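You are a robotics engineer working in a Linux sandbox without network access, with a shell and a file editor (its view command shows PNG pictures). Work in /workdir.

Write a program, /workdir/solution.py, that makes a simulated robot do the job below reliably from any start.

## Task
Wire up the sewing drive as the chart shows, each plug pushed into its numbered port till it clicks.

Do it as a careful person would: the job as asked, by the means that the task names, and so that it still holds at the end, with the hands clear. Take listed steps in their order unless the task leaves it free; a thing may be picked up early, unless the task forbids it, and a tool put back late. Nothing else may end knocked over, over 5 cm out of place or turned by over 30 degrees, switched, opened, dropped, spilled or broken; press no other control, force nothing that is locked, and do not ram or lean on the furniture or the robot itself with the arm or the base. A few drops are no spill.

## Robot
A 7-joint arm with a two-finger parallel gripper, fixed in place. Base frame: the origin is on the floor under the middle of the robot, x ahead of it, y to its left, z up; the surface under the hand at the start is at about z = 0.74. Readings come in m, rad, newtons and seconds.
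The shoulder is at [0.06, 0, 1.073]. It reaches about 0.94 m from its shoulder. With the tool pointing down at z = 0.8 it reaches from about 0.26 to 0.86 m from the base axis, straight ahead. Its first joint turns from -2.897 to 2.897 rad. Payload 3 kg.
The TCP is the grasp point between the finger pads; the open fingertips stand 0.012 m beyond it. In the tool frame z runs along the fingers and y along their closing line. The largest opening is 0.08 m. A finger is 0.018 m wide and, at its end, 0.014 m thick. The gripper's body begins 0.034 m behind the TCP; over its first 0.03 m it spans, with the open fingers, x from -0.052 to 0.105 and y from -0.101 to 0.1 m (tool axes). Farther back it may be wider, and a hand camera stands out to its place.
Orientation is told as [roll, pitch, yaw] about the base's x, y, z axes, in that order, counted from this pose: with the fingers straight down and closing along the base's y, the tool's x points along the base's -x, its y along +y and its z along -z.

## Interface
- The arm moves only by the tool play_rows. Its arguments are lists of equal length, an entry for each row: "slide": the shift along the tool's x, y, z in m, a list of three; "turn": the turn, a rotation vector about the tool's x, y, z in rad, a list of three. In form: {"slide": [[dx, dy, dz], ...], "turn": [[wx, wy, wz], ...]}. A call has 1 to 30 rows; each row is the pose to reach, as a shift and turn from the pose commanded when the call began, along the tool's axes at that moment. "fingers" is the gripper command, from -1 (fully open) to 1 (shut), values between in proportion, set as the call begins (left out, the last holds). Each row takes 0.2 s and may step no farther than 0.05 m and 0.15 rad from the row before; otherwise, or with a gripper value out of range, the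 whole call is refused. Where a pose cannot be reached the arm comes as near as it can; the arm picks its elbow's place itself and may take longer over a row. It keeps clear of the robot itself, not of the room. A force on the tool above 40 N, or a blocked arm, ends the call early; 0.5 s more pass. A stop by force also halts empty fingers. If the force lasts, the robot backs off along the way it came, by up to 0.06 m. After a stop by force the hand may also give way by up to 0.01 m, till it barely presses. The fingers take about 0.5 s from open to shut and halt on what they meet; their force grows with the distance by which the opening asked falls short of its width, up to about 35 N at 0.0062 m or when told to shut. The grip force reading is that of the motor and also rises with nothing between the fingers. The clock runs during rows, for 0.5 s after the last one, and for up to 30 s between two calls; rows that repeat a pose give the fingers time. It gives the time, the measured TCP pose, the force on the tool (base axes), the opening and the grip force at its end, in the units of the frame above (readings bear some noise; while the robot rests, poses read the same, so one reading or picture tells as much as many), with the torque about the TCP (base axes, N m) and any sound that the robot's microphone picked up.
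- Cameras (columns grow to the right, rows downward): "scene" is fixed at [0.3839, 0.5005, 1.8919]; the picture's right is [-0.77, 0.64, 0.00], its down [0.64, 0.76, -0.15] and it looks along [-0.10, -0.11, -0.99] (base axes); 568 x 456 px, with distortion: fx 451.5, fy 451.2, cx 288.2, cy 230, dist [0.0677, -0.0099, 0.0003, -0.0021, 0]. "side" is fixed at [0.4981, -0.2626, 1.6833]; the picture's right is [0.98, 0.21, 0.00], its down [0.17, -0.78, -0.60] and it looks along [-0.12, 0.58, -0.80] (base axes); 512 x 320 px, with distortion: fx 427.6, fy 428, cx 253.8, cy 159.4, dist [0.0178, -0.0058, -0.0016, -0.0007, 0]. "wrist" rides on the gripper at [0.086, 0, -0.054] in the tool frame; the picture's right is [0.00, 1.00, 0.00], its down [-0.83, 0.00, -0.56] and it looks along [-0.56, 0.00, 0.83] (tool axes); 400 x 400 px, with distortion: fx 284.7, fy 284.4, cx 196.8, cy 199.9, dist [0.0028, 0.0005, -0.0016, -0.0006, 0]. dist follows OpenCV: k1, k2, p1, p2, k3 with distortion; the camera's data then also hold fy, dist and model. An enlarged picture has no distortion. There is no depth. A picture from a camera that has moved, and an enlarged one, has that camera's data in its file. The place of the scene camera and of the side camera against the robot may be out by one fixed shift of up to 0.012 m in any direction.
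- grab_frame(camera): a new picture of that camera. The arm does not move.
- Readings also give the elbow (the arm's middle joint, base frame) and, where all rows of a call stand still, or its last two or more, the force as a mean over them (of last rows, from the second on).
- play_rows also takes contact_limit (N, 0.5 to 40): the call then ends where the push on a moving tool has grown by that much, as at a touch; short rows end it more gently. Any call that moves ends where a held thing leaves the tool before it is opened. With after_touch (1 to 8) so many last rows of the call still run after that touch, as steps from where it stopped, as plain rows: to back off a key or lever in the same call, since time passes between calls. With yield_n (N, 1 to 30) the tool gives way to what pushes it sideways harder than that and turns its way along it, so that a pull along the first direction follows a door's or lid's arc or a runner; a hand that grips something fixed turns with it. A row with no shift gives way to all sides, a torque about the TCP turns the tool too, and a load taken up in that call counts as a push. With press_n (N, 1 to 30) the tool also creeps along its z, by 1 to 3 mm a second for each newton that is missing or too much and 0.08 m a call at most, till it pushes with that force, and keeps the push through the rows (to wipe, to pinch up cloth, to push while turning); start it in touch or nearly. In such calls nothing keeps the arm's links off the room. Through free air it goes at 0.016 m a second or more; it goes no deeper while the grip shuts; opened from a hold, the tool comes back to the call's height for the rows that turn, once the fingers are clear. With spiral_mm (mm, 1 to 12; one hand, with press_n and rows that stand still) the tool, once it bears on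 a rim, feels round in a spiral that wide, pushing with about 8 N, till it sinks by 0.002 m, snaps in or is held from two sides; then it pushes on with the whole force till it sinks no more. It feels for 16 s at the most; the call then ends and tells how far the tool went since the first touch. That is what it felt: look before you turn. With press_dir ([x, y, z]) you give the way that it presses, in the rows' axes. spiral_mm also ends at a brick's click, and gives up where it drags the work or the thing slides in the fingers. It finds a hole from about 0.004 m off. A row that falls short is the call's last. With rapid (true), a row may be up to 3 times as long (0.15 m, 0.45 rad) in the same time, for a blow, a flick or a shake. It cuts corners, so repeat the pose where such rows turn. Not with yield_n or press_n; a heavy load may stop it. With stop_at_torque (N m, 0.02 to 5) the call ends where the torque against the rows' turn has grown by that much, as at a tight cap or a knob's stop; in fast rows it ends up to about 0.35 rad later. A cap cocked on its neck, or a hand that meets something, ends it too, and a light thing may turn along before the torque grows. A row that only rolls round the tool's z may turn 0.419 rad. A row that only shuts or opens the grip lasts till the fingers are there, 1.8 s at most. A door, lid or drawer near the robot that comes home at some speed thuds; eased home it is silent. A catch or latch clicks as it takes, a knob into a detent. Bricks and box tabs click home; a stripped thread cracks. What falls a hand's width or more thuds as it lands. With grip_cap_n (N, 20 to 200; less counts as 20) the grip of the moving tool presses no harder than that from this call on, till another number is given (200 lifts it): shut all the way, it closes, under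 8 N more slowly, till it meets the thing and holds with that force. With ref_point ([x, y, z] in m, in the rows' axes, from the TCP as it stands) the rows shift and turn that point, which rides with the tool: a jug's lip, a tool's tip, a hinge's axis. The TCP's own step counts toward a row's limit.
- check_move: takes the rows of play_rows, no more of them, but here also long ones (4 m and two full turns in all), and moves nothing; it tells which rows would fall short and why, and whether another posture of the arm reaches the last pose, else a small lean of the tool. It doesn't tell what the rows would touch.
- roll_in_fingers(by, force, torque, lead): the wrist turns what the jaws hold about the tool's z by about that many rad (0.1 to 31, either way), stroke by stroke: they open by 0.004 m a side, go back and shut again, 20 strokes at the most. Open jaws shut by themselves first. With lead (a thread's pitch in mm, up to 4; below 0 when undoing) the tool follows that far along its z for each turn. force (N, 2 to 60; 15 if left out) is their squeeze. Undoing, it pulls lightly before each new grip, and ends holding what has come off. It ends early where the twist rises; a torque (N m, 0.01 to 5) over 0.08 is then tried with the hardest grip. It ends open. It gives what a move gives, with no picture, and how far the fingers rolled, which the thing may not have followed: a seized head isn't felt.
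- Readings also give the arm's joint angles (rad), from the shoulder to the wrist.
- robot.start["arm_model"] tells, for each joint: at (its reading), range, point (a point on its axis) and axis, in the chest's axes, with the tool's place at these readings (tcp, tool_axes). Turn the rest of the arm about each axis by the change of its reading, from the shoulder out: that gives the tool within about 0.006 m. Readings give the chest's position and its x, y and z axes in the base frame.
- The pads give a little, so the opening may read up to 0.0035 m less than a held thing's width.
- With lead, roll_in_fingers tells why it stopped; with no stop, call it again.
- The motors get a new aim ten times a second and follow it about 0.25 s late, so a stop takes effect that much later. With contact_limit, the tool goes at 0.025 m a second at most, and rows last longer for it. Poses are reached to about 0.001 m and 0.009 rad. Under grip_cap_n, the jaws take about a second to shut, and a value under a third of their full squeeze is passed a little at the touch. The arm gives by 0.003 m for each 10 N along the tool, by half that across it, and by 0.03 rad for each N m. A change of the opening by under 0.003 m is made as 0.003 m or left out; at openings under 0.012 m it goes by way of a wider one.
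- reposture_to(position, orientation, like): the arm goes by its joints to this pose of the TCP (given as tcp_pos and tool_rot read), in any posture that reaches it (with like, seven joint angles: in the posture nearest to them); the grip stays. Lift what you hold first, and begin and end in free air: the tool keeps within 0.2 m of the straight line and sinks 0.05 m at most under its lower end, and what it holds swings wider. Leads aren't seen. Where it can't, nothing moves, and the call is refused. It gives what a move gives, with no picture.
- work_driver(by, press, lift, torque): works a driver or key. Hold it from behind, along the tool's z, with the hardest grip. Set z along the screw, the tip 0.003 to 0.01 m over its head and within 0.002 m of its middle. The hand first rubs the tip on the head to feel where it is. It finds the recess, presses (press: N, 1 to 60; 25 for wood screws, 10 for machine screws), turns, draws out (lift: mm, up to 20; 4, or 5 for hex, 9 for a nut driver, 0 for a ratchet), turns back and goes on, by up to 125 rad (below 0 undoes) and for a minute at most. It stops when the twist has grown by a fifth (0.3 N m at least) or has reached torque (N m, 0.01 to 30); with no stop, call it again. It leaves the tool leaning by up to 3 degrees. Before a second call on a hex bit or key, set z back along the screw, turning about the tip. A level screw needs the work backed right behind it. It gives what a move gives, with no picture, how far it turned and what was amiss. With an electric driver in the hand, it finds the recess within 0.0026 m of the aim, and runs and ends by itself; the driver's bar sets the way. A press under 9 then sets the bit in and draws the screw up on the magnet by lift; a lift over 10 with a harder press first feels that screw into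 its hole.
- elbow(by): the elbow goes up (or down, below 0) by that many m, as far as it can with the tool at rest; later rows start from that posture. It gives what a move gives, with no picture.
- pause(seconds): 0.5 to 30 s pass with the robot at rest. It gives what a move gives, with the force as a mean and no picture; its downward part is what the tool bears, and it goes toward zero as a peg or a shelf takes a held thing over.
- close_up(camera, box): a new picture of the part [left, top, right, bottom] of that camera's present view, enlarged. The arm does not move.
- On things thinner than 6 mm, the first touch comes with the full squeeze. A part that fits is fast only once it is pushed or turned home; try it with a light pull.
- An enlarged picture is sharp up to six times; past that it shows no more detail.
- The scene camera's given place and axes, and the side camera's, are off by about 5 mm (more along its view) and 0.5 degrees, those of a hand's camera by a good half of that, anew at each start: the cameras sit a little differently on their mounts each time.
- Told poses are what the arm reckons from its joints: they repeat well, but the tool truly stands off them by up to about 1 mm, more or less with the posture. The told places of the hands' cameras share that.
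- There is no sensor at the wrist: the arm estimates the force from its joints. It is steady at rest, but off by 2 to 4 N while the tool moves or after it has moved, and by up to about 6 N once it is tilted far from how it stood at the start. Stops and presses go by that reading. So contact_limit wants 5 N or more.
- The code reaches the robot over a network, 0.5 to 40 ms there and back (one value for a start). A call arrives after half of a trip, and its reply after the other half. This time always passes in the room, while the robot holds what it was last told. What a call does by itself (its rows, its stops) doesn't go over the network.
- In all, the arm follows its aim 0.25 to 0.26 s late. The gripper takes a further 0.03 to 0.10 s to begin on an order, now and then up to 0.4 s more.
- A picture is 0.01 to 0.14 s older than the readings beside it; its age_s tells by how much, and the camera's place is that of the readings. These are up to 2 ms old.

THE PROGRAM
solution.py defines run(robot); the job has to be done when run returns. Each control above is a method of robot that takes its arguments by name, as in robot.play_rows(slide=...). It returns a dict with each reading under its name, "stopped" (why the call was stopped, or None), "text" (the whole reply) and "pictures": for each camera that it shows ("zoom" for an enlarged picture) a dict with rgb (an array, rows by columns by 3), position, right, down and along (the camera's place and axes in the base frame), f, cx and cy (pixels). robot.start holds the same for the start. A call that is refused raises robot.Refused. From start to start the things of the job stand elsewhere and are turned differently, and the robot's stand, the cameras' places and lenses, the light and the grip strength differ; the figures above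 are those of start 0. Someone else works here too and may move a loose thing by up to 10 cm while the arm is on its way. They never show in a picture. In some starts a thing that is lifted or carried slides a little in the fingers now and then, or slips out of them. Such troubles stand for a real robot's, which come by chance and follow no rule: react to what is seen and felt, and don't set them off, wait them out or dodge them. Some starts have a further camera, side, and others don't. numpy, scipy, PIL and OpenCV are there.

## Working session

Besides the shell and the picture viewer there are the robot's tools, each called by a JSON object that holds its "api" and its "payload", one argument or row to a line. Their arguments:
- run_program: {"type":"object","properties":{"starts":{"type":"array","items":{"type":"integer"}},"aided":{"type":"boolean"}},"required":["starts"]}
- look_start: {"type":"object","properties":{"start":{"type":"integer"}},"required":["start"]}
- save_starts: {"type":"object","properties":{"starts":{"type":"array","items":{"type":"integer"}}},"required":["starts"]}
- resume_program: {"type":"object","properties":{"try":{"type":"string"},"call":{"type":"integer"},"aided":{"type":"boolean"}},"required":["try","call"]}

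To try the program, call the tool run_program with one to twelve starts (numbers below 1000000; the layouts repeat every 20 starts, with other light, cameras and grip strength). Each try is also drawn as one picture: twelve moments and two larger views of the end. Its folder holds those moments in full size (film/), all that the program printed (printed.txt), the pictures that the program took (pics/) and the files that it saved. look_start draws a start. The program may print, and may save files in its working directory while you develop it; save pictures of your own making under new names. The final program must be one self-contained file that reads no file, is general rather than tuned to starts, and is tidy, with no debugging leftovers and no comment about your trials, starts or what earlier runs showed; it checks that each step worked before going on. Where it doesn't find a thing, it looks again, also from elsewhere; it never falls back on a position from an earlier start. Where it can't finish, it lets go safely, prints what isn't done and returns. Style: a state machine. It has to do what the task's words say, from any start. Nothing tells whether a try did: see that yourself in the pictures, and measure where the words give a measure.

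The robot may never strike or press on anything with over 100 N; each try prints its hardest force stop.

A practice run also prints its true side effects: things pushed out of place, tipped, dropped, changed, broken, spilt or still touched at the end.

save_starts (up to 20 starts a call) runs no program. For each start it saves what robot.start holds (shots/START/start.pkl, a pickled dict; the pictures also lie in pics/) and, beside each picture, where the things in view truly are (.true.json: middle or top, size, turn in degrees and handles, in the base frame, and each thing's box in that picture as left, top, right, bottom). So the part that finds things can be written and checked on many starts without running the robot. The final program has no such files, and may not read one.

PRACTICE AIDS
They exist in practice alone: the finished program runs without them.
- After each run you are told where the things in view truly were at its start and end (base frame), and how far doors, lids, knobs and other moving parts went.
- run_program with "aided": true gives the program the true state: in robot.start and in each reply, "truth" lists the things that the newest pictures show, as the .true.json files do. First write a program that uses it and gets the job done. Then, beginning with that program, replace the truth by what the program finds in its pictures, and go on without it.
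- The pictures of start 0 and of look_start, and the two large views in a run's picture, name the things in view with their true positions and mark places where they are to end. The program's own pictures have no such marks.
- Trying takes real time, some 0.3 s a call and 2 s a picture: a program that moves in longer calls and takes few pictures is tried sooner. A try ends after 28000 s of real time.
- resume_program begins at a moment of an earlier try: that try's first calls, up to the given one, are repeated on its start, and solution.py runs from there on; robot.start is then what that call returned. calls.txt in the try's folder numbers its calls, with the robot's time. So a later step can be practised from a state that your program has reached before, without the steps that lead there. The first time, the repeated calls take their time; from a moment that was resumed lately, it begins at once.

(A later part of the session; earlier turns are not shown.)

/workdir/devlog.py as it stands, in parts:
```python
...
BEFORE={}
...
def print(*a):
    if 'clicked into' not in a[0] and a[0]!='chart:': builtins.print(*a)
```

{"api": "run_program", "payload": {
  "starts": [100,101,102,103,104,105,106,107,108,109]
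}}

```text
start 100: the program ran to its end; ended at 240 s after 166 calls; force stops 0; side effects: none; picture: runs/023_start100/film.png
truly, at the start (base frame, m): red lead middle [0.208, 0.522, 0.744]; red plug middle [0.265, 0.504, 0.748], turned -52.0 degrees; yellow lead middle [0.2, 0.504, 0.744]; yellow plug middle [0.328, 0.488, 0.748], turned -52.0 degrees; green lead middle [0.168, 0.49, 0.743]; green plug middle [0.348, 0.445, 0.748], turned -42.0 degrees; white lead middle [0.137, 0.481, 0.743]; white plug middle [0.378, 0.388, 0.748], turned -53.0 degrees; blue lead middle [0.503, 0.232, 0.744]; blue plug middle [0.484, 0.3, 0.748], turned -46.0 degrees; orange lead middle [0.509, 0.182, 0.743]; orange plug middle [0.469, 0.336, 0.748], turned -46.0 degrees; purple lead middle [0.508, 0.142, 0.743]; purple plug middle [0.445, 0.366, 0.748], turned -38.0 degrees; wiring chart middle [0.592, 0.592, 0.873], turned -44.0 degrees
truly, at the end (base frame, m): red lead middle [0.271, 0.503, 0.756]; red plug middle [0.363, 0.512, 0.78], turned -45.0 degrees; yellow lead middle [0.279, 0.473, 0.753]; yellow plug middle [0.438, 0.438, 0.78], turned -45.0 degrees; green lead middle [0.187, 0.508, 0.748]; green plug middle [0.389, 0.487, 0.78], turned -45.0 degrees; white lead middle [0.184, 0.489, 0.746]; white plug middle [0.462, 0.413, 0.779], turned -46.0 degrees; blue lead middle [0.504, 0.27, 0.755]; blue plug middle [0.512, 0.364, 0.78], turned -45.0 degrees; orange lead middle [0.507, 0.218, 0.751]; orange plug middle [0.487, 0.388, 0.78], turned -45.0 degrees; purple lead middle [0.49, 0.211, 0.748]; purple plug middle [0.413, 0.463, 0.78], turned -45.0 degrees; wiring chart middle [0.592, 0.592, 0.873], turned -44.0 degrees
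chart: 1 red, 2 green, 3 purple, 4 yellow, 5 white, 6 orange, 7 blue
the green plug clicked into port 2
the white plug clicked into port 5
the purple plug clicked into port 3
the yellow plug clicked into port 4
the red plug clicked into port 1
the orange plug clicked into port 6
the blue plug clicked into port 7
done: all plugs are home in their ports

start 101: the program ran to its end; ended at 241 s after 159 calls; force stops 0; side effects: none; picture: runs/023_start101/film.png
truly, at the start (base frame, m): red lead middle [0.313, 0.557, 0.744]; red plug middle [0.366, 0.539, 0.748], turned -50.0 degrees; yellow lead middle [0.305, 0.543, 0.744]; yellow plug middle [0.431, 0.536, 0.748], turned -48.0 degrees; green lead middle [0.267, 0.519, 0.743]; green plug middle [0.446, 0.449, 0.748], turned -50.0 degrees; white lead middle [0.242, 0.512, 0.743]; white plug middle [0.483, 0.405, 0.748], turned -38.0 degrees; blue lead middle [0.605, 0.266, 0.744]; blue plug middle [0.577, 0.331, 0.748], turned -45.0 degrees; orange lead middle [0.605, 0.21, 0.743]; orange plug middle [0.539, 0.357, 0.748], turned -41.0 degrees; purple lead middle [0.605, 0.173, 0.743]; purple plug middle [0.513, 0.386, 0.748], turned -44.0 degrees
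truly, at the end (base frame, m): red lead middle [0.377, 0.538, 0.759]; red plug middle [0.469, 0.548, 0.781], turned -45.0 degrees; yellow lead middle [0.386, 0.508, 0.755]; yellow plug middle [0.544, 0.473, 0.781], turned -45.0 degrees; green lead middle [0.293, 0.545, 0.749]; green plug middle [0.494, 0.523, 0.78], turned -45.0 degrees; white lead middle [0.281, 0.533, 0.747]; white plug middle [0.569, 0.449, 0.78], turned -45.0 degrees; blue lead middle [0.61, 0.306, 0.757]; blue plug middle [0.618, 0.399, 0.78], turned -45.0 degrees; orange lead middle [0.615, 0.253, 0.751]; orange plug middle [0.593, 0.424, 0.78], turned -45.0 degrees; purple lead middle [0.593, 0.252, 0.748]; purple plug middle [0.519, 0.498, 0.78], turned -45.0 degrees; wiring chart middle [0.724, 0.62, 0.873], turned -45.0 degrees
chart: 1 red, 2 green, 3 purple, 4 yellow, 5 white, 6 orange, 7 blue
the green plug clicked into port 2
the purple plug clicked into port 3
the white plug clicked into port 5
the yellow plug clicked into port 4
the red plug clicked into port 1
the orange plug clicked into port 6
the blue plug clicked into port 7
done: all plugs are home in their ports

start 102: the program ran to its end; ended at 239 s after 160 calls; force stops 0; side effects: none; picture: runs/023_start102/film.png
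truly, at the start (base frame, m): red lead middle [0.252, 0.468, 0.744]; red plug middle [0.303, 0.44, 0.748], turned -41.0 degrees; yellow lead middle [0.223, 0.461, 0.744]; yellow plug middle [0.338, 0.427, 0.748], turned -49.0 degrees; green lead middle [0.2, 0.453, 0.743]; green plug middle [0.378, 0.404, 0.748], turned -45.0 degrees; white lead middle [0.176, 0.446, 0.743]; white plug middle [0.43, 0.348, 0.748], turned -44.0 degrees; blue lead middle [0.557, 0.169, 0.744]; blue plug middle [0.536, 0.219, 0.748], turned -39.0 degrees; orange lead middle [0.547, 0.143, 0.743]; orange plug middle [0.522, 0.29, 0.748], turned -47.0 degrees; purple lead middle [0.542, 0.107, 0.743]; purple plug middle [0.476, 0.331, 0.748], turned -40.0 degrees; wiring chart middle [0.613, 0.562, 0.873], turned -49.0 degrees
truly, at the end (base frame, m): red lead middle [0.306, 0.468, 0.757]; red plug middle [0.399, 0.477, 0.78], turned -44.0 degrees; yellow lead middle [0.315, 0.437, 0.754]; yellow plug middle [0.473, 0.403, 0.78], turned -45.0 degrees; green lead middle [0.23, 0.465, 0.748]; green plug middle [0.424, 0.452, 0.78], turned -45.0 degrees; white lead middle [0.211, 0.456, 0.747]; white plug middle [0.498, 0.378, 0.78], turned -45.0 degrees; blue lead middle [0.539, 0.236, 0.756]; blue plug middle [0.548, 0.328, 0.78], turned -45.0 degrees; orange lead middle [0.541, 0.185, 0.751]; orange plug middle [0.523, 0.353, 0.78], turned -45.0 degrees; purple lead middle [0.521, 0.178, 0.748]; purple plug middle [0.449, 0.427, 0.78], turned -45.0 degrees; wiring chart middle [0.613, 0.562, 0.873], turned -49.0 degrees
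chart: 1 red, 2 green, 3 purple, 4 yellow, 5 white, 6 orange, 7 blue
the green plug clicked into port 2
the purple plug clicked into port 3
the white plug clicked into port 5
the yellow plug clicked into port 4
the red plug clicked into port 1
the orange plug clicked into port 6
the blue plug clicked into port 7
done: all plugs are home in their ports

start 103: the program ran to its end; ended at 238 s after 163 calls; force stops 0; side effects: none; picture: runs/023_start103/film.png
truly, at the start (base frame, m): red lead middle [0.314, 0.543, 0.744]; red plug middle [0.361, 0.503, 0.748], turned -53.0 degrees; yellow lead middle [0.312, 0.524, 0.744]; yellow plug middle [0.436, 0.488, 0.748], turned -39.0 degrees; green lead middle [0.282, 0.527, 0.743]; green plug middle [0.487, 0.464, 0.748], turned -48.0 degrees; white lead middle [0.238, 0.508, 0.743]; white plug middle [0.475, 0.387, 0.748], turned -47.0 degrees; blue lead middle [0.608, 0.257, 0.744]; blue plug middle [0.581, 0.314, 0.748], turned -47.0 degrees; orange lead middle [0.604, 0.201, 0.743]; orange plug middle [0.546, 0.332, 0.748], turned -46.0 degrees; purple lead middle [0.611, 0.177, 0.743]; purple plug middle [0.548, 0.41, 0.748], turned -40.0 degrees
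truly, at the end (base frame, m): red lead middle [0.376, 0.539, 0.757]; red plug middle [0.47, 0.548, 0.78], turned -45.0 degrees; yellow lead middle [0.383, 0.512, 0.752]; yellow plug middle [0.544, 0.473, 0.78], turned -44.0 degrees; green lead middle [0.29, 0.544, 0.747]; green plug middle [0.495, 0.523, 0.78], turned -45.0 degrees; white lead middle [0.283, 0.53, 0.747]; white plug middle [0.569, 0.448, 0.78], turned -45.0 degrees; blue lead middle [0.61, 0.305, 0.757]; blue plug middle [0.618, 0.399, 0.78], turned -45.0 degrees; orange lead middle [0.612, 0.257, 0.751]; orange plug middle [0.594, 0.424, 0.78], turned -45.0 degrees; purple lead middle [0.589, 0.247, 0.748]; purple plug middle [0.519, 0.498, 0.78], turned -45.0 degrees; wiring chart middle [0.701, 0.63, 0.873], turned -45.0 degrees
chart: 1 red, 2 green, 3 purple, 4 yellow, 5 white, 6 orange, 7 blue
the yellow plug clicked into port 4
the red plug clicked into port 1
the green plug clicked into port 2
the purple plug clicked into port 3
the white plug clicked into port 5
the orange plug clicked into port 6
the blue plug clicked into port 7
done: all plugs are home in their ports

start 104: the program ran to its end; ended at 271 s after 190 calls; force stops 0; side effects: none; picture: runs/023_start104/film.png
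truly, at the start (base frame, m): red lead middle [0.299, 0.511, 0.744]; red plug middle [0.365, 0.507, 0.748], turned -41.0 degrees; yellow lead middle [0.263, 0.495, 0.744]; yellow plug middle [0.377, 0.468, 0.748], turned -43.0 degrees; green lead middle [0.238, 0.488, 0.743]; green plug middle [0.421, 0.434, 0.748], turned -44.0 degrees; white lead middle [0.214, 0.484, 0.743]; white plug middle [0.475, 0.388, 0.748], turned -45.0 degrees; blue lead middle [0.592, 0.223, 0.744]; blue plug middle [0.598, 0.286, 0.748], turned -51.0 degrees; orange lead middle [0.578, 0.188, 0.743]; orange plug middle [0.533, 0.345, 0.748], turned -48.0 degrees; purple lead middle [0.57, 0.137, 0.743]; purple plug middle [0.484, 0.348, 0.748], turned -44.0 degrees
truly, at the end (base frame, m): red lead middle [0.342, 0.503, 0.756]; red plug middle [0.434, 0.512, 0.78], turned -45.0 degrees; yellow lead middle [0.351, 0.473, 0.754]; yellow plug middle [0.508, 0.438, 0.781], turned -45.0 degrees; green lead middle [0.262, 0.503, 0.748]; green plug middle [0.459, 0.488, 0.779], turned -45.0 degrees; white lead middle [0.244, 0.495, 0.747]; white plug middle [0.533, 0.414, 0.78], turned -45.0 degrees; blue lead middle [0.574, 0.271, 0.757]; blue plug middle [0.583, 0.364, 0.78], turned -45.0 degrees; orange lead middle [0.585, 0.214, 0.751]; orange plug middle [0.558, 0.389, 0.78], turned -45.0 degrees; purple lead middle [0.56, 0.213, 0.748]; purple plug middle [0.484, 0.463, 0.78], turned -45.0 degrees; wiring chart middle [0.715, 0.555, 0.873], turned -44.0 degrees
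chart: 1 red, 2 green, 3 purple, 4 yellow, 5 white, 6 orange, 7 blue
the green plug clicked into port 2
the purple plug clicked into port 3
the white plug clicked into port 5
the yellow plug clicked into port 4
carry red: stopped in row 5: the held thing left the tool
the red plug clicked into port 1
the orange plug clicked into port 6
aim blue: the plug has slid in the fingers
the blue plug clicked into port 7
done: all plugs are home in their ports

start 105: the program ran to its end; ended at 249 s after 173 calls; force stops 0; side effects: none; picture: runs/023_start105/film.png
truly, at the start (base frame, m): red lead middle [0.339, 0.537, 0.744]; red plug middle [0.412, 0.516, 0.748], turned -51.0 degrees; yellow lead middle [0.313, 0.527, 0.744]; yellow plug middle [0.444, 0.49, 0.748], turned -47.0 degrees; green lead middle [0.278, 0.523, 0.743]; green plug middle [0.477, 0.454, 0.748], turned -47.0 degrees; white lead middle [0.238, 0.51, 0.743]; white plug middle [0.474, 0.396, 0.748], turned -52.0 degrees; blue lead middle [0.608, 0.247, 0.744]; blue plug middle [0.565, 0.295, 0.748], turned -39.0 degrees; orange lead middle [0.617, 0.214, 0.743]; orange plug middle [0.596, 0.362, 0.748], turned -49.0 degrees; purple lead middle [0.615, 0.176, 0.743]; purple plug middle [0.558, 0.394, 0.748], turned -39.0 degrees
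truly, at the end (base frame, m): red lead middle [0.378, 0.538, 0.756]; red plug middle [0.47, 0.548, 0.78], turned -45.0 degrees; yellow lead middle [0.384, 0.51, 0.754]; yellow plug middle [0.544, 0.473, 0.78], turned -45.0 degrees; green lead middle [0.289, 0.543, 0.748]; green plug middle [0.495, 0.523, 0.78], turned -45.0 degrees; white lead middle [0.291, 0.522, 0.747]; white plug middle [0.569, 0.449, 0.78], turned -45.0 degrees; blue lead middle [0.61, 0.305, 0.757]; blue plug middle [0.618, 0.399, 0.78], turned -45.0 degrees; orange lead middle [0.611, 0.254, 0.752]; orange plug middle [0.594, 0.424, 0.78], turned -45.0 degrees; purple lead middle [0.588, 0.257, 0.749]; purple plug middle [0.519, 0.498, 0.78], turned -45.0 degrees; wiring chart middle [0.693, 0.633, 0.873], turned -45.0 degrees
chart: 1 red, 2 green, 3 purple, 4 yellow, 5 white, 6 orange, 7 blue
the white plug clicked into port 5
the yellow plug clicked into port 4
the red plug clicked into port 1
the green plug clicked into port 2
the purple plug clicked into port 3
the orange plug clicked into port 6
carry blue: stopped in row 9: the held thing left the tool
the blue plug clicked into port 7
done: all plugs are home in their ports

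start 106: the program ran to its end; ended at 235 s after 158 calls; force stops 0; side effects: none; picture: runs/023_start106/film.png
truly, at the start (base frame, m): red lead middle [0.365, 0.427, 0.744]; red plug middle [0.425, 0.39, 0.748], turned -48.0 degrees; yellow lead middle [0.358, 0.418, 0.744]; yellow plug middle [0.488, 0.393, 0.748], turned -40.0 degrees; green lead middle [0.323, 0.422, 0.743]; green plug middle [0.526, 0.365, 0.748], turned -40.0 degrees; white lead middle [0.272, 0.403, 0.743]; white plug middle [0.498, 0.296, 0.748], turned -42.0 degrees; blue lead middle [0.639, 0.151, 0.744]; blue plug middle [0.598, 0.209, 0.748], turned -40.0 degrees; orange lead middle [0.644, 0.122, 0.743]; orange plug middle [0.605, 0.285, 0.748], turned -43.0 degrees; purple lead middle [0.645, 0.094, 0.743]; purple plug middle [0.557, 0.337, 0.748], turned -46.0 degrees
truly, at the end (base frame, m): red lead middle [0.412, 0.433, 0.757]; red plug middle [0.505, 0.442, 0.78], turned -45.0 degrees; yellow lead middle [0.419, 0.404, 0.753]; yellow plug middle [0.579, 0.367, 0.78], turned -45.0 degrees; green lead middle [0.343, 0.427, 0.748]; green plug middle [0.53, 0.416, 0.781], turned -43.0 degrees; white lead middle [0.325, 0.419, 0.746]; white plug middle [0.604, 0.342, 0.779], turned -44.0 degrees; blue lead middle [0.646, 0.199, 0.757]; blue plug middle [0.654, 0.293, 0.78], turned -45.0 degrees; orange lead middle [0.646, 0.146, 0.751]; orange plug middle [0.628, 0.317, 0.781], turned -45.0 degrees; purple lead middle [0.637, 0.132, 0.747]; purple plug middle [0.555, 0.392, 0.78], turned -45.0 degrees; wiring chart middle [0.749, 0.506, 0.873], turned -45.0 degrees
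chart: 1 red, 2 green, 3 purple, 4 yellow, 5 white, 6 orange, 7 blue
the green plug clicked into port 2
the white plug clicked into port 5
the purple plug clicked into port 3
the yellow plug clicked into port 4
the red plug clicked into port 1
the orange plug clicked into port 6
the blue plug clicked into port 7
done: all plugs are home in their ports

start 107: the program ran to its end; ended at 236 s after 160 calls; force stops 0; side effects: none; picture: runs/023_start107/film.png
truly, at the start (base frame, m): red lead middle [0.32, 0.538, 0.744]; red plug middle [0.368, 0.507, 0.748], turned -42.0 degrees; yellow lead middle [0.308, 0.525, 0.744]; yellow plug middle [0.431, 0.49, 0.748], turned -42.0 degrees; green lead middle [0.272, 0.52, 0.743]; green plug middle [0.458, 0.449, 0.748], turned -50.0 degrees; white lead middle [0.245, 0.515, 0.743]; white plug middle [0.499, 0.408, 0.748], turned -46.0 degrees; blue lead middle [0.62, 0.247, 0.744]; blue plug middle [0.597, 0.301, 0.748], turned -41.0 degrees; orange lead middle [0.621, 0.212, 0.743]; orange plug middle [0.598, 0.363, 0.748], turned -43.0 degrees; purple lead middle [0.599, 0.165, 0.743]; purple plug middle [0.505, 0.357, 0.748], turned -49.0 degrees
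truly, at the end (base frame, m): red lead middle [0.376, 0.539, 0.756]; red plug middle [0.47, 0.548, 0.78], turned -45.0 degrees; yellow lead middle [0.384, 0.51, 0.755]; yellow plug middle [0.544, 0.473, 0.781], turned -45.0 degrees; green lead middle [0.297, 0.539, 0.749]; green plug middle [0.495, 0.523, 0.78], turned -45.0 degrees; white lead middle [0.282, 0.53, 0.747]; white plug middle [0.569, 0.449, 0.78], turned -45.0 degrees; blue lead middle [0.609, 0.306, 0.756]; blue plug middle [0.618, 0.399, 0.78], turned -45.0 degrees; orange lead middle [0.61, 0.256, 0.752]; orange plug middle [0.594, 0.424, 0.78], turned -45.0 degrees; purple lead middle [0.601, 0.248, 0.749]; purple plug middle [0.519, 0.498, 0.78], turned -45.0 degrees; wiring chart middle [0.704, 0.627, 0.873], turned -45.0 degrees
chart: 1 red, 2 green, 3 purple, 4 yellow, 5 white, 6 orange, 7 blue
the green plug clicked into port 2
the white plug clicked into port 5
the purple plug clicked into port 3
the yellow plug clicked into port 4
the red plug clicked into port 1
the orange plug clicked into port 6
the blue plug clicked into port 7
done: all plugs are home in their ports

start 108: the program ran to its end; ended at 250 s after 165 calls; force stops 0; side effects: none; picture: runs/023_start108/film.png
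truly, at the start (base frame, m): red lead middle [0.339, 0.473, 0.744]; red plug middle [0.414, 0.46, 0.748], turned -51.0 degrees; yellow lead middle [0.313, 0.459, 0.744]; yellow plug middle [0.441, 0.433, 0.748], turned -46.0 degrees; green lead middle [0.261, 0.444, 0.743]; green plug middle [0.425, 0.368, 0.748], turned -52.0 degrees; white lead middle [0.241, 0.447, 0.743]; white plug middle [0.487, 0.365, 0.748], turned -52.0 degrees; blue lead middle [0.625, 0.174, 0.744]; blue plug middle [0.61, 0.226, 0.748], turned -45.0 degrees; orange lead middle [0.614, 0.125, 0.743]; orange plug middle [0.568, 0.261, 0.748], turned -42.0 degrees; purple lead middle [0.6, 0.099, 0.743]; purple plug middle [0.489, 0.313, 0.748], turned -44.0 degrees
truly, at the end (base frame, m): red lead middle [0.378, 0.467, 0.755]; red plug middle [0.47, 0.477, 0.78], turned -45.0 degrees; yellow lead middle [0.385, 0.439, 0.754]; yellow plug middle [0.544, 0.403, 0.78], turned -45.0 degrees; green lead middle [0.305, 0.466, 0.748]; green plug middle [0.495, 0.452, 0.78], turned -44.0 degrees; white lead middle [0.286, 0.455, 0.747]; white plug middle [0.569, 0.378, 0.78], turned -45.0 degrees; blue lead middle [0.609, 0.236, 0.758]; blue plug middle [0.618, 0.328, 0.781], turned -45.0 degrees; orange lead middle [0.611, 0.185, 0.75]; orange plug middle [0.594, 0.353, 0.78], turned -45.0 degrees; purple lead middle [0.593, 0.18, 0.748]; purple plug middle [0.519, 0.427, 0.78], turned -45.0 degrees; wiring chart middle [0.683, 0.584, 0.873], turned -46.0 degrees
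chart: 1 red, 2 green, 3 purple, 4 yellow, 5 white, 6 orange, 7 blue
the green plug clicked into port 2
the purple plug clicked into port 3
the white plug clicked into port 5
the yellow plug clicked into port 4
the red plug clicked into port 1
the orange plug clicked into port 6
the blue plug clicked into port 7
done: all plugs are home in their ports

start 109: the program ran to its end; ended at 228 s after 161 calls; force stops 0; side effects: none; picture: runs/023_start109/film.png
truly, at the start (base frame, m): red lead middle [0.322, 0.546, 0.744]; red plug middle [0.377, 0.527, 0.748], turned -44.0 degrees; yellow lead middle [0.287, 0.522, 0.744]; yellow plug middle [0.39, 0.471, 0.748], turned -50.0 degrees; green lead middle [0.264, 0.516, 0.743]; green plug middle [0.417, 0.447, 0.748], turned -43.0 degrees; white lead middle [0.249, 0.516, 0.743]; white plug middle [0.51, 0.435, 0.748], turned -41.0 degrees; blue lead middle [0.615, 0.262, 0.744]; blue plug middle [0.599, 0.331, 0.748], turned -39.0 degrees; orange lead middle [0.607, 0.218, 0.743]; orange plug middle [0.55, 0.369, 0.748], turned -47.0 degrees; purple lead middle [0.609, 0.175, 0.743]; purple plug middle [0.529, 0.398, 0.748], turned -40.0 degrees
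truly, at the end (base frame, m): red lead middle [0.377, 0.538, 0.757]; red plug middle [0.47, 0.548, 0.78], turned -45.0 degrees; yellow lead middle [0.389, 0.507, 0.755]; yellow plug middle [0.544, 0.473, 0.78], turned -45.0 degrees; green lead middle [0.312, 0.534, 0.749]; green plug middle [0.495, 0.523, 0.78], turned -45.0 degrees; white lead middle [0.283, 0.524, 0.747]; white plug middle [0.569, 0.448, 0.78], turned -45.0 degrees; blue lead middle [0.609, 0.307, 0.755]; blue plug middle [0.618, 0.399, 0.78], turned -45.0 degrees; orange lead middle [0.617, 0.251, 0.753]; orange plug middle [0.594, 0.424, 0.78], turned -45.0 degrees; purple lead middle [0.595, 0.251, 0.749]; purple plug middle [0.519, 0.498, 0.78], turned -45.0 degrees; wiring chart middle [0.678, 0.649, 0.873], turned -46.0 degrees
chart: 1 red, 2 green, 3 purple, 4 yellow, 5 white, 6 orange, 7 blue
the green plug clicked into port 2
the purple plug clicked into port 3
the white plug clicked into port 5
the yellow plug clicked into port 4
the red plug clicked into port 1
the orange plug clicked into port 6
the blue plug clicked into port 7
done: all plugs are home in their ports
```

View /workdir/runs/023_start104/film.png

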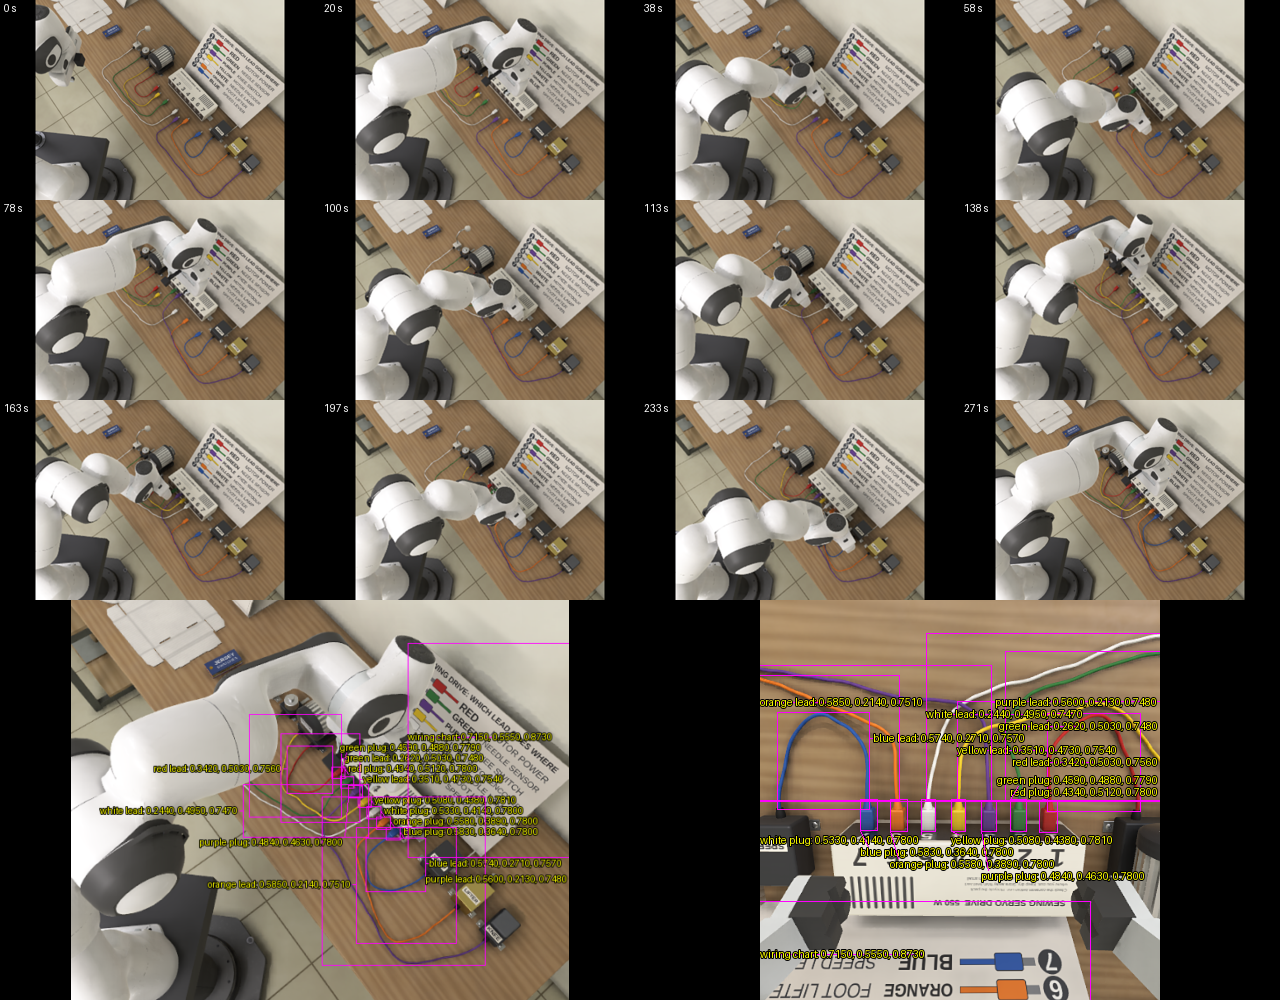

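```bash
cd /workdir && ls runs/023_start104 runs/023_start104/film; ls runs/023_start104/pics | tail -8
```

```text
runs/023_start104:
calls.txt
film
film.png
pics
printed.txt
solution.py

runs/023_start104/film:
00_0s.png
01_20s.png
02_38s.png
03_58s.png
04_78s.png
05_100s.png
06_113s.png
07_138s.png
08_163s.png
09_197s.png
10_233s.png
11_271s.png
206_zoom.json
206_zoom.png
216_wrist.json
216_wrist.png
218_wrist.json
218_wrist.png
220_wrist.json
220_wrist.png
```

{"api": "run_program", "payload": {
  "starts": [110,111,112,113,114,115,116,117,118,119]
}}

```text
start 110: the program ran to its end; ended at 243 s after 159 calls; force stops 0; side effects: none; picture: runs/024_start110/film.png
truly, at the start (base frame, m): red lead middle [0.58, 0.245, 0.744]; red plug middle [0.635, 0.201, 0.748], turned -83.0 degrees; yellow lead middle [0.554, 0.243, 0.744]; yellow plug middle [0.633, 0.128, 0.748], turned -88.0 degrees; green lead middle [0.499, 0.28, 0.743]; green plug middle [0.559, 0.109, 0.748], turned -96.0 degrees; white lead middle [0.49, 0.294, 0.743]; white plug middle [0.623, 0.077, 0.748], turned -92.0 degrees; blue lead middle [0.554, -0.16, 0.744]; blue plug middle [0.559, -0.111, 0.748], turned -97.0 degrees; orange lead middle [0.519, -0.185, 0.743]; orange plug middle [0.571, -0.057, 0.748], turned -96.0 degrees; purple lead middle [0.506, -0.209, 0.743]; purple plug middle [0.616, -0.018, 0.748], turned -91.0 degrees
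truly, at the end (base frame, m): red lead middle [0.597, 0.214, 0.755]; red plug middle [0.669, 0.155, 0.78], turned -90.0 degrees; yellow lead middle [0.583, 0.191, 0.754]; yellow plug middle [0.669, 0.05, 0.78], turned -90.0 degrees; green lead middle [0.544, 0.281, 0.75]; green plug middle [0.669, 0.12, 0.78], turned -90.0 degrees; white lead middle [0.526, 0.251, 0.748]; white plug middle [0.669, 0.015, 0.78], turned -90.0 degrees; blue lead middle [0.598, -0.116, 0.757]; blue plug middle [0.669, -0.055, 0.78], turned -90.0 degrees; orange lead middle [0.565, -0.152, 0.75]; orange plug middle [0.669, -0.02, 0.78], turned -90.0 degrees; purple lead middle [0.547, -0.137, 0.748]; purple plug middle [0.67, 0.085, 0.78], turned -90.0 degrees; wiring chart middle [0.889, 0.046, 0.873], turned -90.0 degrees
chart: 1 red, 2 green, 3 purple, 4 yellow, 5 white, 6 orange, 7 blue
the white plug clicked into port 5
the purple plug clicked into port 3
the yellow plug clicked into port 4
the red plug clicked into port 1
the green plug clicked into port 2
the orange plug clicked into port 6
the blue plug clicked into port 7
done: all plugs are home in their ports

start 111: the program ran to its end; ended at 266 s after 173 calls; force stops 0; side effects: none; picture: runs/024_start111/film.png
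truly, at the start (base frame, m): red lead middle [0.216, 0.501, 0.744]; red plug middle [0.266, 0.466, 0.748], turned -44.0 degrees; yellow lead middle [0.19, 0.484, 0.744]; yellow plug middle [0.299, 0.432, 0.748], turned -47.0 degrees; green lead middle [0.16, 0.483, 0.743]; green plug middle [0.336, 0.414, 0.748], turned -50.0 degrees; white lead middle [0.136, 0.478, 0.743]; white plug middle [0.379, 0.375, 0.748], turned -50.0 degrees; blue lead middle [0.498, 0.231, 0.744]; blue plug middle [0.47, 0.297, 0.748], turned -44.0 degrees; orange lead middle [0.502, 0.175, 0.743]; orange plug middle [0.444, 0.323, 0.748], turned -39.0 degrees; purple lead middle [0.499, 0.138, 0.743]; purple plug middle [0.409, 0.356, 0.748], turned -48.0 degrees
truly, at the end (base frame, m): red lead middle [0.27, 0.504, 0.757]; red plug middle [0.364, 0.512, 0.78], turned -45.0 degrees; yellow lead middle [0.28, 0.473, 0.754]; yellow plug middle [0.438, 0.438, 0.781], turned -45.0 degrees; green lead middle [0.204, 0.494, 0.749]; green plug middle [0.388, 0.487, 0.781], turned -45.0 degrees; white lead middle [0.196, 0.478, 0.747]; white plug middle [0.463, 0.413, 0.78], turned -45.0 degrees; blue lead middle [0.504, 0.27, 0.757]; blue plug middle [0.512, 0.364, 0.78], turned -45.0 degrees; orange lead middle [0.506, 0.221, 0.751]; orange plug middle [0.487, 0.389, 0.78], turned -45.0 degrees; purple lead middle [0.487, 0.21, 0.749]; purple plug middle [0.413, 0.463, 0.78], turned -45.0 degrees; wiring chart middle [0.585, 0.611, 0.873], turned -45.0 degrees
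chart: 1 red, 2 green, 3 purple, 4 yellow, 5 white, 6 orange, 7 blue
the green plug clicked into port 2
the purple plug clicked into port 3
the white plug clicked into port 5
the yellow plug clicked into port 4
the red plug clicked into port 1
the orange plug clicked into port 6
the blue plug clicked into port 7
done: all plugs are home in their ports

start 112: the program ran to its end; ended at 237 s after 160 calls; force stops 0; side effects: none; picture: runs/024_start112/film.png
truly, at the start (base frame, m): red lead middle [0.255, 0.482, 0.744]; red plug middle [0.316, 0.476, 0.748], turned -43.0 degrees; yellow lead middle [0.221, 0.459, 0.744]; yellow plug middle [0.331, 0.423, 0.748], turned -46.0 degrees; green lead middle [0.217, 0.449, 0.743]; green plug middle [0.419, 0.396, 0.748], turned -39.0 degrees; white lead middle [0.177, 0.449, 0.743]; white plug middle [0.434, 0.361, 0.748], turned -50.0 degrees; blue lead middle [0.544, 0.19, 0.744]; blue plug middle [0.537, 0.249, 0.748], turned -53.0 degrees; orange lead middle [0.537, 0.14, 0.743]; orange plug middle [0.478, 0.288, 0.748], turned -40.0 degrees; purple lead middle [0.53, 0.097, 0.743]; purple plug middle [0.434, 0.298, 0.748], turned -45.0 degrees
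truly, at the end (base frame, m): red lead middle [0.306, 0.467, 0.757]; red plug middle [0.399, 0.477, 0.78], turned -45.0 degrees; yellow lead middle [0.316, 0.437, 0.755]; yellow plug middle [0.473, 0.402, 0.781], turned -45.0 degrees; green lead middle [0.223, 0.464, 0.75]; green plug middle [0.424, 0.452, 0.78], turned -45.0 degrees; white lead middle [0.213, 0.455, 0.747]; white plug middle [0.498, 0.378, 0.78], turned -45.0 degrees; blue lead middle [0.538, 0.236, 0.755]; blue plug middle [0.548, 0.328, 0.779], turned -45.0 degrees; orange lead middle [0.543, 0.184, 0.753]; orange plug middle [0.523, 0.353, 0.78], turned -45.0 degrees; purple lead middle [0.522, 0.184, 0.749]; purple plug middle [0.449, 0.427, 0.78], turned -45.0 degrees; wiring chart middle [0.65, 0.536, 0.873], turned -45.0 degrees
chart: 1 red, 2 green, 3 purple, 4 yellow, 5 white, 6 orange, 7 blue
the green plug clicked into port 2
the purple plug clicked into port 3
the white plug clicked into port 5
the yellow plug clicked into port 4
the red plug clicked into port 1
the orange plug clicked into port 6
the blue plug clicked into port 7
done: all plugs are home in their ports

start 113: the program ran to its end; ended at 241 s after 161 calls; force stops 0; side effects: none; picture: runs/024_start113/film.png
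truly, at the start (base frame, m): red lead middle [0.324, 0.465, 0.744]; red plug middle [0.377, 0.429, 0.748], turned -46.0 degrees; yellow lead middle [0.314, 0.455, 0.744]; yellow plug middle [0.438, 0.427, 0.748], turned -37.0 degrees; green lead middle [0.272, 0.45, 0.743]; green plug middle [0.455, 0.384, 0.748], turned -48.0 degrees; white lead middle [0.244, 0.444, 0.743]; white plug middle [0.487, 0.346, 0.748], turned -45.0 degrees; blue lead middle [0.609, 0.185, 0.744]; blue plug middle [0.58, 0.242, 0.748], turned -44.0 degrees; orange lead middle [0.612, 0.155, 0.743]; orange plug middle [0.578, 0.312, 0.748], turned -51.0 degrees; purple lead middle [0.604, 0.1, 0.743]; purple plug middle [0.51, 0.311, 0.748], turned -42.0 degrees
truly, at the end (base frame, m): red lead middle [0.377, 0.468, 0.757]; red plug middle [0.47, 0.477, 0.78], turned -45.0 degrees; yellow lead middle [0.385, 0.438, 0.753]; yellow plug middle [0.544, 0.403, 0.78], turned -45.0 degrees; green lead middle [0.292, 0.475, 0.748]; green plug middle [0.495, 0.452, 0.78], turned -45.0 degrees; white lead middle [0.285, 0.461, 0.747]; white plug middle [0.569, 0.378, 0.78], turned -45.0 degrees; blue lead middle [0.61, 0.235, 0.757]; blue plug middle [0.618, 0.328, 0.78], turned -45.0 degrees; orange lead middle [0.615, 0.18, 0.752]; orange plug middle [0.594, 0.353, 0.78], turned -45.0 degrees; purple lead middle [0.6, 0.177, 0.749]; purple plug middle [0.519, 0.427, 0.78], turned -45.0 degrees; wiring chart middle [0.69, 0.57, 0.873], turned -48.0 degrees
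chart: 1 red, 2 green, 3 purple, 4 yellow, 5 white, 6 orange, 7 blue
the white plug clicked into port 5
the yellow plug clicked into port 4
the red plug clicked into port 1
the green plug clicked into port 2
the purple plug clicked into port 3
the orange plug clicked into port 6
the blue plug clicked into port 7
done: all plugs are home in their ports

start 114: the program ran to its end; ended at 266 s after 175 calls; force stops 0; side effects: none; picture: runs/024_start114/film.png
truly, at the start (base frame, m): red lead middle [0.372, 0.433, 0.744]; red plug middle [0.439, 0.418, 0.748], turned -41.0 degrees; yellow lead middle [0.332, 0.416, 0.744]; yellow plug middle [0.444, 0.37, 0.748], turned -48.0 degrees; green lead middle [0.302, 0.408, 0.743]; green plug middle [0.475, 0.323, 0.748], turned -46.0 degrees; white lead middle [0.28, 0.41, 0.743]; white plug middle [0.53, 0.316, 0.748], turned -46.0 degrees; blue lead middle [0.645, 0.156, 0.744]; blue plug middle [0.63, 0.215, 0.748], turned -52.0 degrees; orange lead middle [0.643, 0.099, 0.743]; orange plug middle [0.598, 0.234, 0.748], turned -50.0 degrees; purple lead middle [0.639, 0.059, 0.743]; purple plug middle [0.563, 0.251, 0.748], turned -46.0 degrees
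truly, at the end (base frame, m): red lead middle [0.412, 0.433, 0.756]; red plug middle [0.505, 0.442, 0.78], turned -45.0 degrees; yellow lead middle [0.422, 0.402, 0.755]; yellow plug middle [0.579, 0.367, 0.781], turned -45.0 degrees; green lead middle [0.335, 0.434, 0.749]; green plug middle [0.53, 0.417, 0.78], turned -45.0 degrees; white lead middle [0.324, 0.415, 0.747]; white plug middle [0.604, 0.343, 0.78], turned -45.0 degrees; blue lead middle [0.645, 0.2, 0.756]; blue plug middle [0.654, 0.293, 0.78], turned -45.0 degrees; orange lead middle [0.647, 0.149, 0.753]; orange plug middle [0.629, 0.318, 0.78], turned -44.0 degrees; purple lead middle [0.625, 0.154, 0.749]; purple plug middle [0.555, 0.392, 0.78], turned -45.0 degrees; wiring chart middle [0.753, 0.506, 0.873], turned -44.0 degrees
chart: 1 red, 2 green, 3 purple, 4 yellow, 5 white, 6 orange, 7 blue
carry green: stopped in row 4: the held thing left the tool
the green plug clicked into port 2
the white plug clicked into port 5
the purple plug clicked into port 3
the yellow plug clicked into port 4
the red plug clicked into port 1
the orange plug clicked into port 6
the blue plug clicked into port 7
done: all plugs are home in their ports

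start 115: the program ran to its end; ended at 333 s after 224 calls; force stops 0; side effects: none; picture: runs/024_start115/film.png
truly, at the start (base frame, m): red lead middle [0.218, 0.524, 0.744]; red plug middle [0.285, 0.518, 0.748], turned -52.0 degrees; yellow lead middle [0.203, 0.496, 0.744]; yellow plug middle [0.325, 0.478, 0.748], turned -42.0 degrees; green lead middle [0.17, 0.492, 0.743]; green plug middle [0.362, 0.444, 0.748], turned -49.0 degrees; white lead middle [0.136, 0.478, 0.743]; white plug middle [0.372, 0.378, 0.748], turned -38.0 degrees; blue lead middle [0.522, 0.228, 0.744]; blue plug middle [0.53, 0.299, 0.748], turned -44.0 degrees; orange lead middle [0.506, 0.159, 0.743]; orange plug middle [0.456, 0.294, 0.748], turned -41.0 degrees; purple lead middle [0.496, 0.135, 0.743]; purple plug middle [0.394, 0.346, 0.748], turned -47.0 degrees
truly, at the end (base frame, m): red lead middle [0.271, 0.503, 0.756]; red plug middle [0.364, 0.512, 0.78], turned -45.0 degrees; yellow lead middle [0.28, 0.473, 0.755]; yellow plug middle [0.437, 0.438, 0.781], turned -45.0 degrees; green lead middle [0.187, 0.507, 0.748]; green plug middle [0.388, 0.488, 0.78], turned -45.0 degrees; white lead middle [0.189, 0.486, 0.747]; white plug middle [0.463, 0.413, 0.78], turned -45.0 degrees; blue lead middle [0.504, 0.271, 0.754]; blue plug middle [0.512, 0.364, 0.78], turned -45.0 degrees; orange lead middle [0.508, 0.218, 0.752]; orange plug middle [0.487, 0.389, 0.781], turned -45.0 degrees; purple lead middle [0.49, 0.212, 0.749]; purple plug middle [0.413, 0.463, 0.78], turned -45.0 degrees; wiring chart middle [0.584, 0.612, 0.873], turned -44.0 degrees
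chart: 1 red, 2 green, 3 purple, 4 yellow, 5 white, 6 orange, 7 blue
the green plug clicked into port 2
the white plug clicked into port 5
carry purple: stopped in row 7: the held thing left the tool
the purple plug clicked into port 3
aim yellow: the plug has slid in the fingers
the yellow plug clicked into port 4
the red plug clicked into port 1
carry orange: stopped in row 3: the held thing left the tool
the orange plug clicked into port 6
the blue plug clicked into port 7
done: all plugs are home in their ports

start 116: the program ran to its end; ended at 250 s after 168 calls; force stops 0; side effects: none; picture: runs/024_start116/film.png
truly, at the start (base frame, m): red lead middle [0.331, 0.548, 0.744]; red plug middle [0.402, 0.534, 0.748], turned -52.0 degrees; yellow lead middle [0.315, 0.536, 0.744]; yellow plug middle [0.449, 0.521, 0.748], turned -52.0 degrees; green lead middle [0.267, 0.512, 0.743]; green plug middle [0.437, 0.423, 0.748], turned -37.0 degrees; white lead middle [0.243, 0.513, 0.743]; white plug middle [0.484, 0.41, 0.748], turned -41.0 degrees; blue lead middle [0.614, 0.249, 0.744]; blue plug middle [0.586, 0.304, 0.748], turned -41.0 degrees; orange lead middle [0.608, 0.213, 0.743]; orange plug middle [0.546, 0.365, 0.748], turned -42.0 degrees; purple lead middle [0.607, 0.174, 0.743]; purple plug middle [0.519, 0.394, 0.748], turned -42.0 degrees
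truly, at the end (base frame, m): red lead middle [0.377, 0.538, 0.758]; red plug middle [0.469, 0.548, 0.781], turned -45.0 degrees; yellow lead middle [0.385, 0.508, 0.754]; yellow plug middle [0.544, 0.474, 0.78], turned -45.0 degrees; green lead middle [0.291, 0.546, 0.748]; green plug middle [0.494, 0.522, 0.779], turned -43.0 degrees; white lead middle [0.283, 0.531, 0.747]; white plug middle [0.569, 0.449, 0.78], turned -45.0 degrees; blue lead middle [0.609, 0.306, 0.758]; blue plug middle [0.618, 0.399, 0.78], turned -45.0 degrees; orange lead middle [0.615, 0.252, 0.751]; orange plug middle [0.593, 0.424, 0.78], turned -45.0 degrees; purple lead middle [0.592, 0.251, 0.748]; purple plug middle [0.519, 0.498, 0.78], turned -45.0 degrees; wiring chart middle [0.736, 0.599, 0.873], turned -43.0 degrees
chart: 1 red, 2 green, 3 purple, 4 yellow, 5 white, 6 orange, 7 blue
the green plug clicked into port 2
the purple plug clicked into port 3
the white plug clicked into port 5
the yellow plug clicked into port 4
the red plug clicked into port 1
the orange plug clicked into port 6
the blue plug clicked into port 7
done: all plugs are home in their ports

start 117: the program ran to its end; ended at 258 s after 178 calls; force stops 0; side effects: none; picture: runs/024_start117/film.png
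truly, at the start (base frame, m): red lead middle [0.323, 0.469, 0.744]; red plug middle [0.377, 0.442, 0.748], turned -43.0 degrees; yellow lead middle [0.305, 0.451, 0.744]; yellow plug middle [0.428, 0.402, 0.748], turned -53.0 degrees; green lead middle [0.269, 0.446, 0.743]; green plug middle [0.453, 0.364, 0.748], turned -52.0 degrees; white lead middle [0.249, 0.449, 0.743]; white plug middle [0.517, 0.362, 0.748], turned -46.0 degrees; blue lead middle [0.608, 0.204, 0.744]; blue plug middle [0.598, 0.277, 0.748], turned -49.0 degrees; orange lead middle [0.604, 0.135, 0.743]; orange plug middle [0.543, 0.272, 0.748], turned -50.0 degrees; purple lead middle [0.605, 0.102, 0.743]; purple plug middle [0.52, 0.312, 0.748], turned -46.0 degrees; wiring chart middle [0.687, 0.576, 0.873], turned -47.0 degrees
truly, at the end (base frame, m): red lead middle [0.376, 0.468, 0.757]; red plug middle [0.47, 0.477, 0.78], turned -45.0 degrees; yellow lead middle [0.386, 0.438, 0.755]; yellow plug middle [0.544, 0.402, 0.781], turned -45.0 degrees; green lead middle [0.303, 0.464, 0.749]; green plug middle [0.494, 0.452, 0.78], turned -45.0 degrees; white lead middle [0.278, 0.458, 0.747]; white plug middle [0.569, 0.378, 0.779], turned -45.0 degrees; blue lead middle [0.609, 0.236, 0.756]; blue plug middle [0.618, 0.328, 0.78], turned -45.0 degrees; orange lead middle [0.615, 0.182, 0.751]; orange plug middle [0.593, 0.353, 0.78], turned -45.0 degrees; purple lead middle [0.596, 0.177, 0.748]; purple plug middle [0.519, 0.427, 0.78], turned -45.0 degrees; wiring chart middle [0.687, 0.576, 0.873], turned -47.0 degrees
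chart: 1 red, 2 green, 3 purple, 4 yellow, 5 white, 6 orange, 7 blue
the green plug clicked into port 2
carry purple: stopped in row 5: the held thing left the tool
the purple plug clicked into port 3
the white plug clicked into port 5
the red plug clicked into port 1
the yellow plug clicked into port 4
the orange plug clicked into port 6
the blue plug clicked into port 7
done: all plugs are home in their ports

start 118: the program ran to its end; ended at 252 s after 159 calls; force stops 0; side effects: none; picture: runs/024_start118/film.png
truly, at the start (base frame, m): red lead middle [0.3, 0.503, 0.744]; red plug middle [0.363, 0.488, 0.748], turned -38.0 degrees; yellow lead middle [0.278, 0.492, 0.744]; yellow plug middle [0.402, 0.463, 0.748], turned -38.0 degrees; green lead middle [0.241, 0.491, 0.743]; green plug middle [0.434, 0.44, 0.748], turned -50.0 degrees; white lead middle [0.208, 0.481, 0.743]; white plug middle [0.445, 0.395, 0.748], turned -38.0 degrees; blue lead middle [0.572, 0.227, 0.744]; blue plug middle [0.546, 0.291, 0.748], turned -45.0 degrees; orange lead middle [0.567, 0.167, 0.743]; orange plug middle [0.504, 0.301, 0.748], turned -44.0 degrees; purple lead middle [0.568, 0.151, 0.743]; purple plug middle [0.513, 0.381, 0.748], turned -51.0 degrees; wiring chart middle [0.665, 0.595, 0.873], turned -45.0 degrees
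truly, at the end (base frame, m): red lead middle [0.341, 0.503, 0.758]; red plug middle [0.434, 0.512, 0.781], turned -45.0 degrees; yellow lead middle [0.349, 0.475, 0.753]; yellow plug middle [0.508, 0.438, 0.779], turned -45.0 degrees; green lead middle [0.263, 0.502, 0.748]; green plug middle [0.459, 0.487, 0.78], turned -44.0 degrees; white lead middle [0.25, 0.493, 0.747]; white plug middle [0.533, 0.413, 0.779], turned -45.0 degrees; blue lead middle [0.574, 0.27, 0.757]; blue plug middle [0.583, 0.364, 0.78], turned -45.0 degrees; orange lead middle [0.577, 0.222, 0.75]; orange plug middle [0.558, 0.389, 0.78], turned -45.0 degrees; purple lead middle [0.55, 0.211, 0.748]; purple plug middle [0.484, 0.463, 0.78], turned -45.0 degrees; wiring chart middle [0.665, 0.595, 0.873], turned -45.0 degrees
chart: 1 red, 2 green, 3 purple, 4 yellow, 5 white, 6 orange, 7 blue
the green plug clicked into port 2
the purple plug clicked into port 3
the white plug clicked into port 5
the yellow plug clicked into port 4
the red plug clicked into port 1
the orange plug clicked into port 6
the blue plug clicked into port 7
done: all plugs are home in their ports

start 119: the program ran to its end; ended at 237 s after 159 calls; force stops 0; side effects: none; picture: runs/024_start119/film.png
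truly, at the start (base frame, m): red lead middle [0.219, 0.497, 0.744]; red plug middle [0.268, 0.458, 0.748], turned -43.0 degrees; yellow lead middle [0.212, 0.492, 0.744]; yellow plug middle [0.342, 0.481, 0.748], turned -50.0 degrees; green lead middle [0.163, 0.484, 0.743]; green plug middle [0.346, 0.412, 0.748], turned -52.0 degrees; white lead middle [0.143, 0.486, 0.743]; white plug middle [0.407, 0.403, 0.748], turned -43.0 degrees; blue lead middle [0.508, 0.242, 0.744]; blue plug middle [0.508, 0.319, 0.748], turned -46.0 degrees; orange lead middle [0.513, 0.186, 0.743]; orange plug middle [0.478, 0.347, 0.748], turned -39.0 degrees; purple lead middle [0.506, 0.143, 0.743]; purple plug middle [0.432, 0.373, 0.748], turned -42.0 degrees; wiring chart middle [0.581, 0.607, 0.873], turned -47.0 degrees
truly, at the end (base frame, m): red lead middle [0.27, 0.504, 0.757]; red plug middle [0.364, 0.512, 0.78], turned -45.0 degrees; yellow lead middle [0.28, 0.47, 0.753]; yellow plug middle [0.438, 0.438, 0.78], turned -45.0 degrees; green lead middle [0.196, 0.499, 0.747]; green plug middle [0.388, 0.487, 0.779], turned -44.0 degrees; white lead middle [0.171, 0.496, 0.747]; white plug middle [0.462, 0.413, 0.78], turned -45.0 degrees; blue lead middle [0.503, 0.271, 0.755]; blue plug middle [0.512, 0.364, 0.78], turned -45.0 degrees; orange lead middle [0.507, 0.219, 0.751]; orange plug middle [0.488, 0.389, 0.78], turned -45.0 degrees; purple lead middle [0.49, 0.207, 0.748]; purple plug middle [0.413, 0.463, 0.78], turned -45.0 degrees; wiring chart middle [0.581, 0.607, 0.873], turned -47.0 degrees
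chart: 1 red, 2 green, 3 purple, 4 yellow, 5 white, 6 orange, 7 blue
the green plug clicked into port 2
the purple plug clicked into port 3
the white plug clicked into port 5
the yellow plug clicked into port 4
the red plug clicked into port 1
the orange plug clicked into port 6
the blue plug clicked into port 7
done: all plugs are home in their ports
```

```bash
cd /workdir && cp core.py final_v1.py && cat > h_fall.py <<'EOF'

def _nofixed(job,tap):
    job.outlooks[:]=[o for o in job.outlooks if not isinstance(o,str)]
def _stop(job,tap):
    builtins.print('frame',job.arm.frame.at.round(4),np.degrees(job.arm.frame.heading).round(2),'left',job.outlooks,job.wiring)
    job.survey=job.finish
    raise SystemExit
BEFORE['find_drive']=_nofixed
def _short(job,tap):
    builtins.print('frame',job.arm.frame.at.round(4),np.degrees(job.arm.frame.heading).round(2),'left',job.outlooks)
    job.survey=job.finish
BEFORE['read_chart']=_short
EOF
cat core.py devlog.py h_fall.py > solution.py
```

```text
(no output)
```

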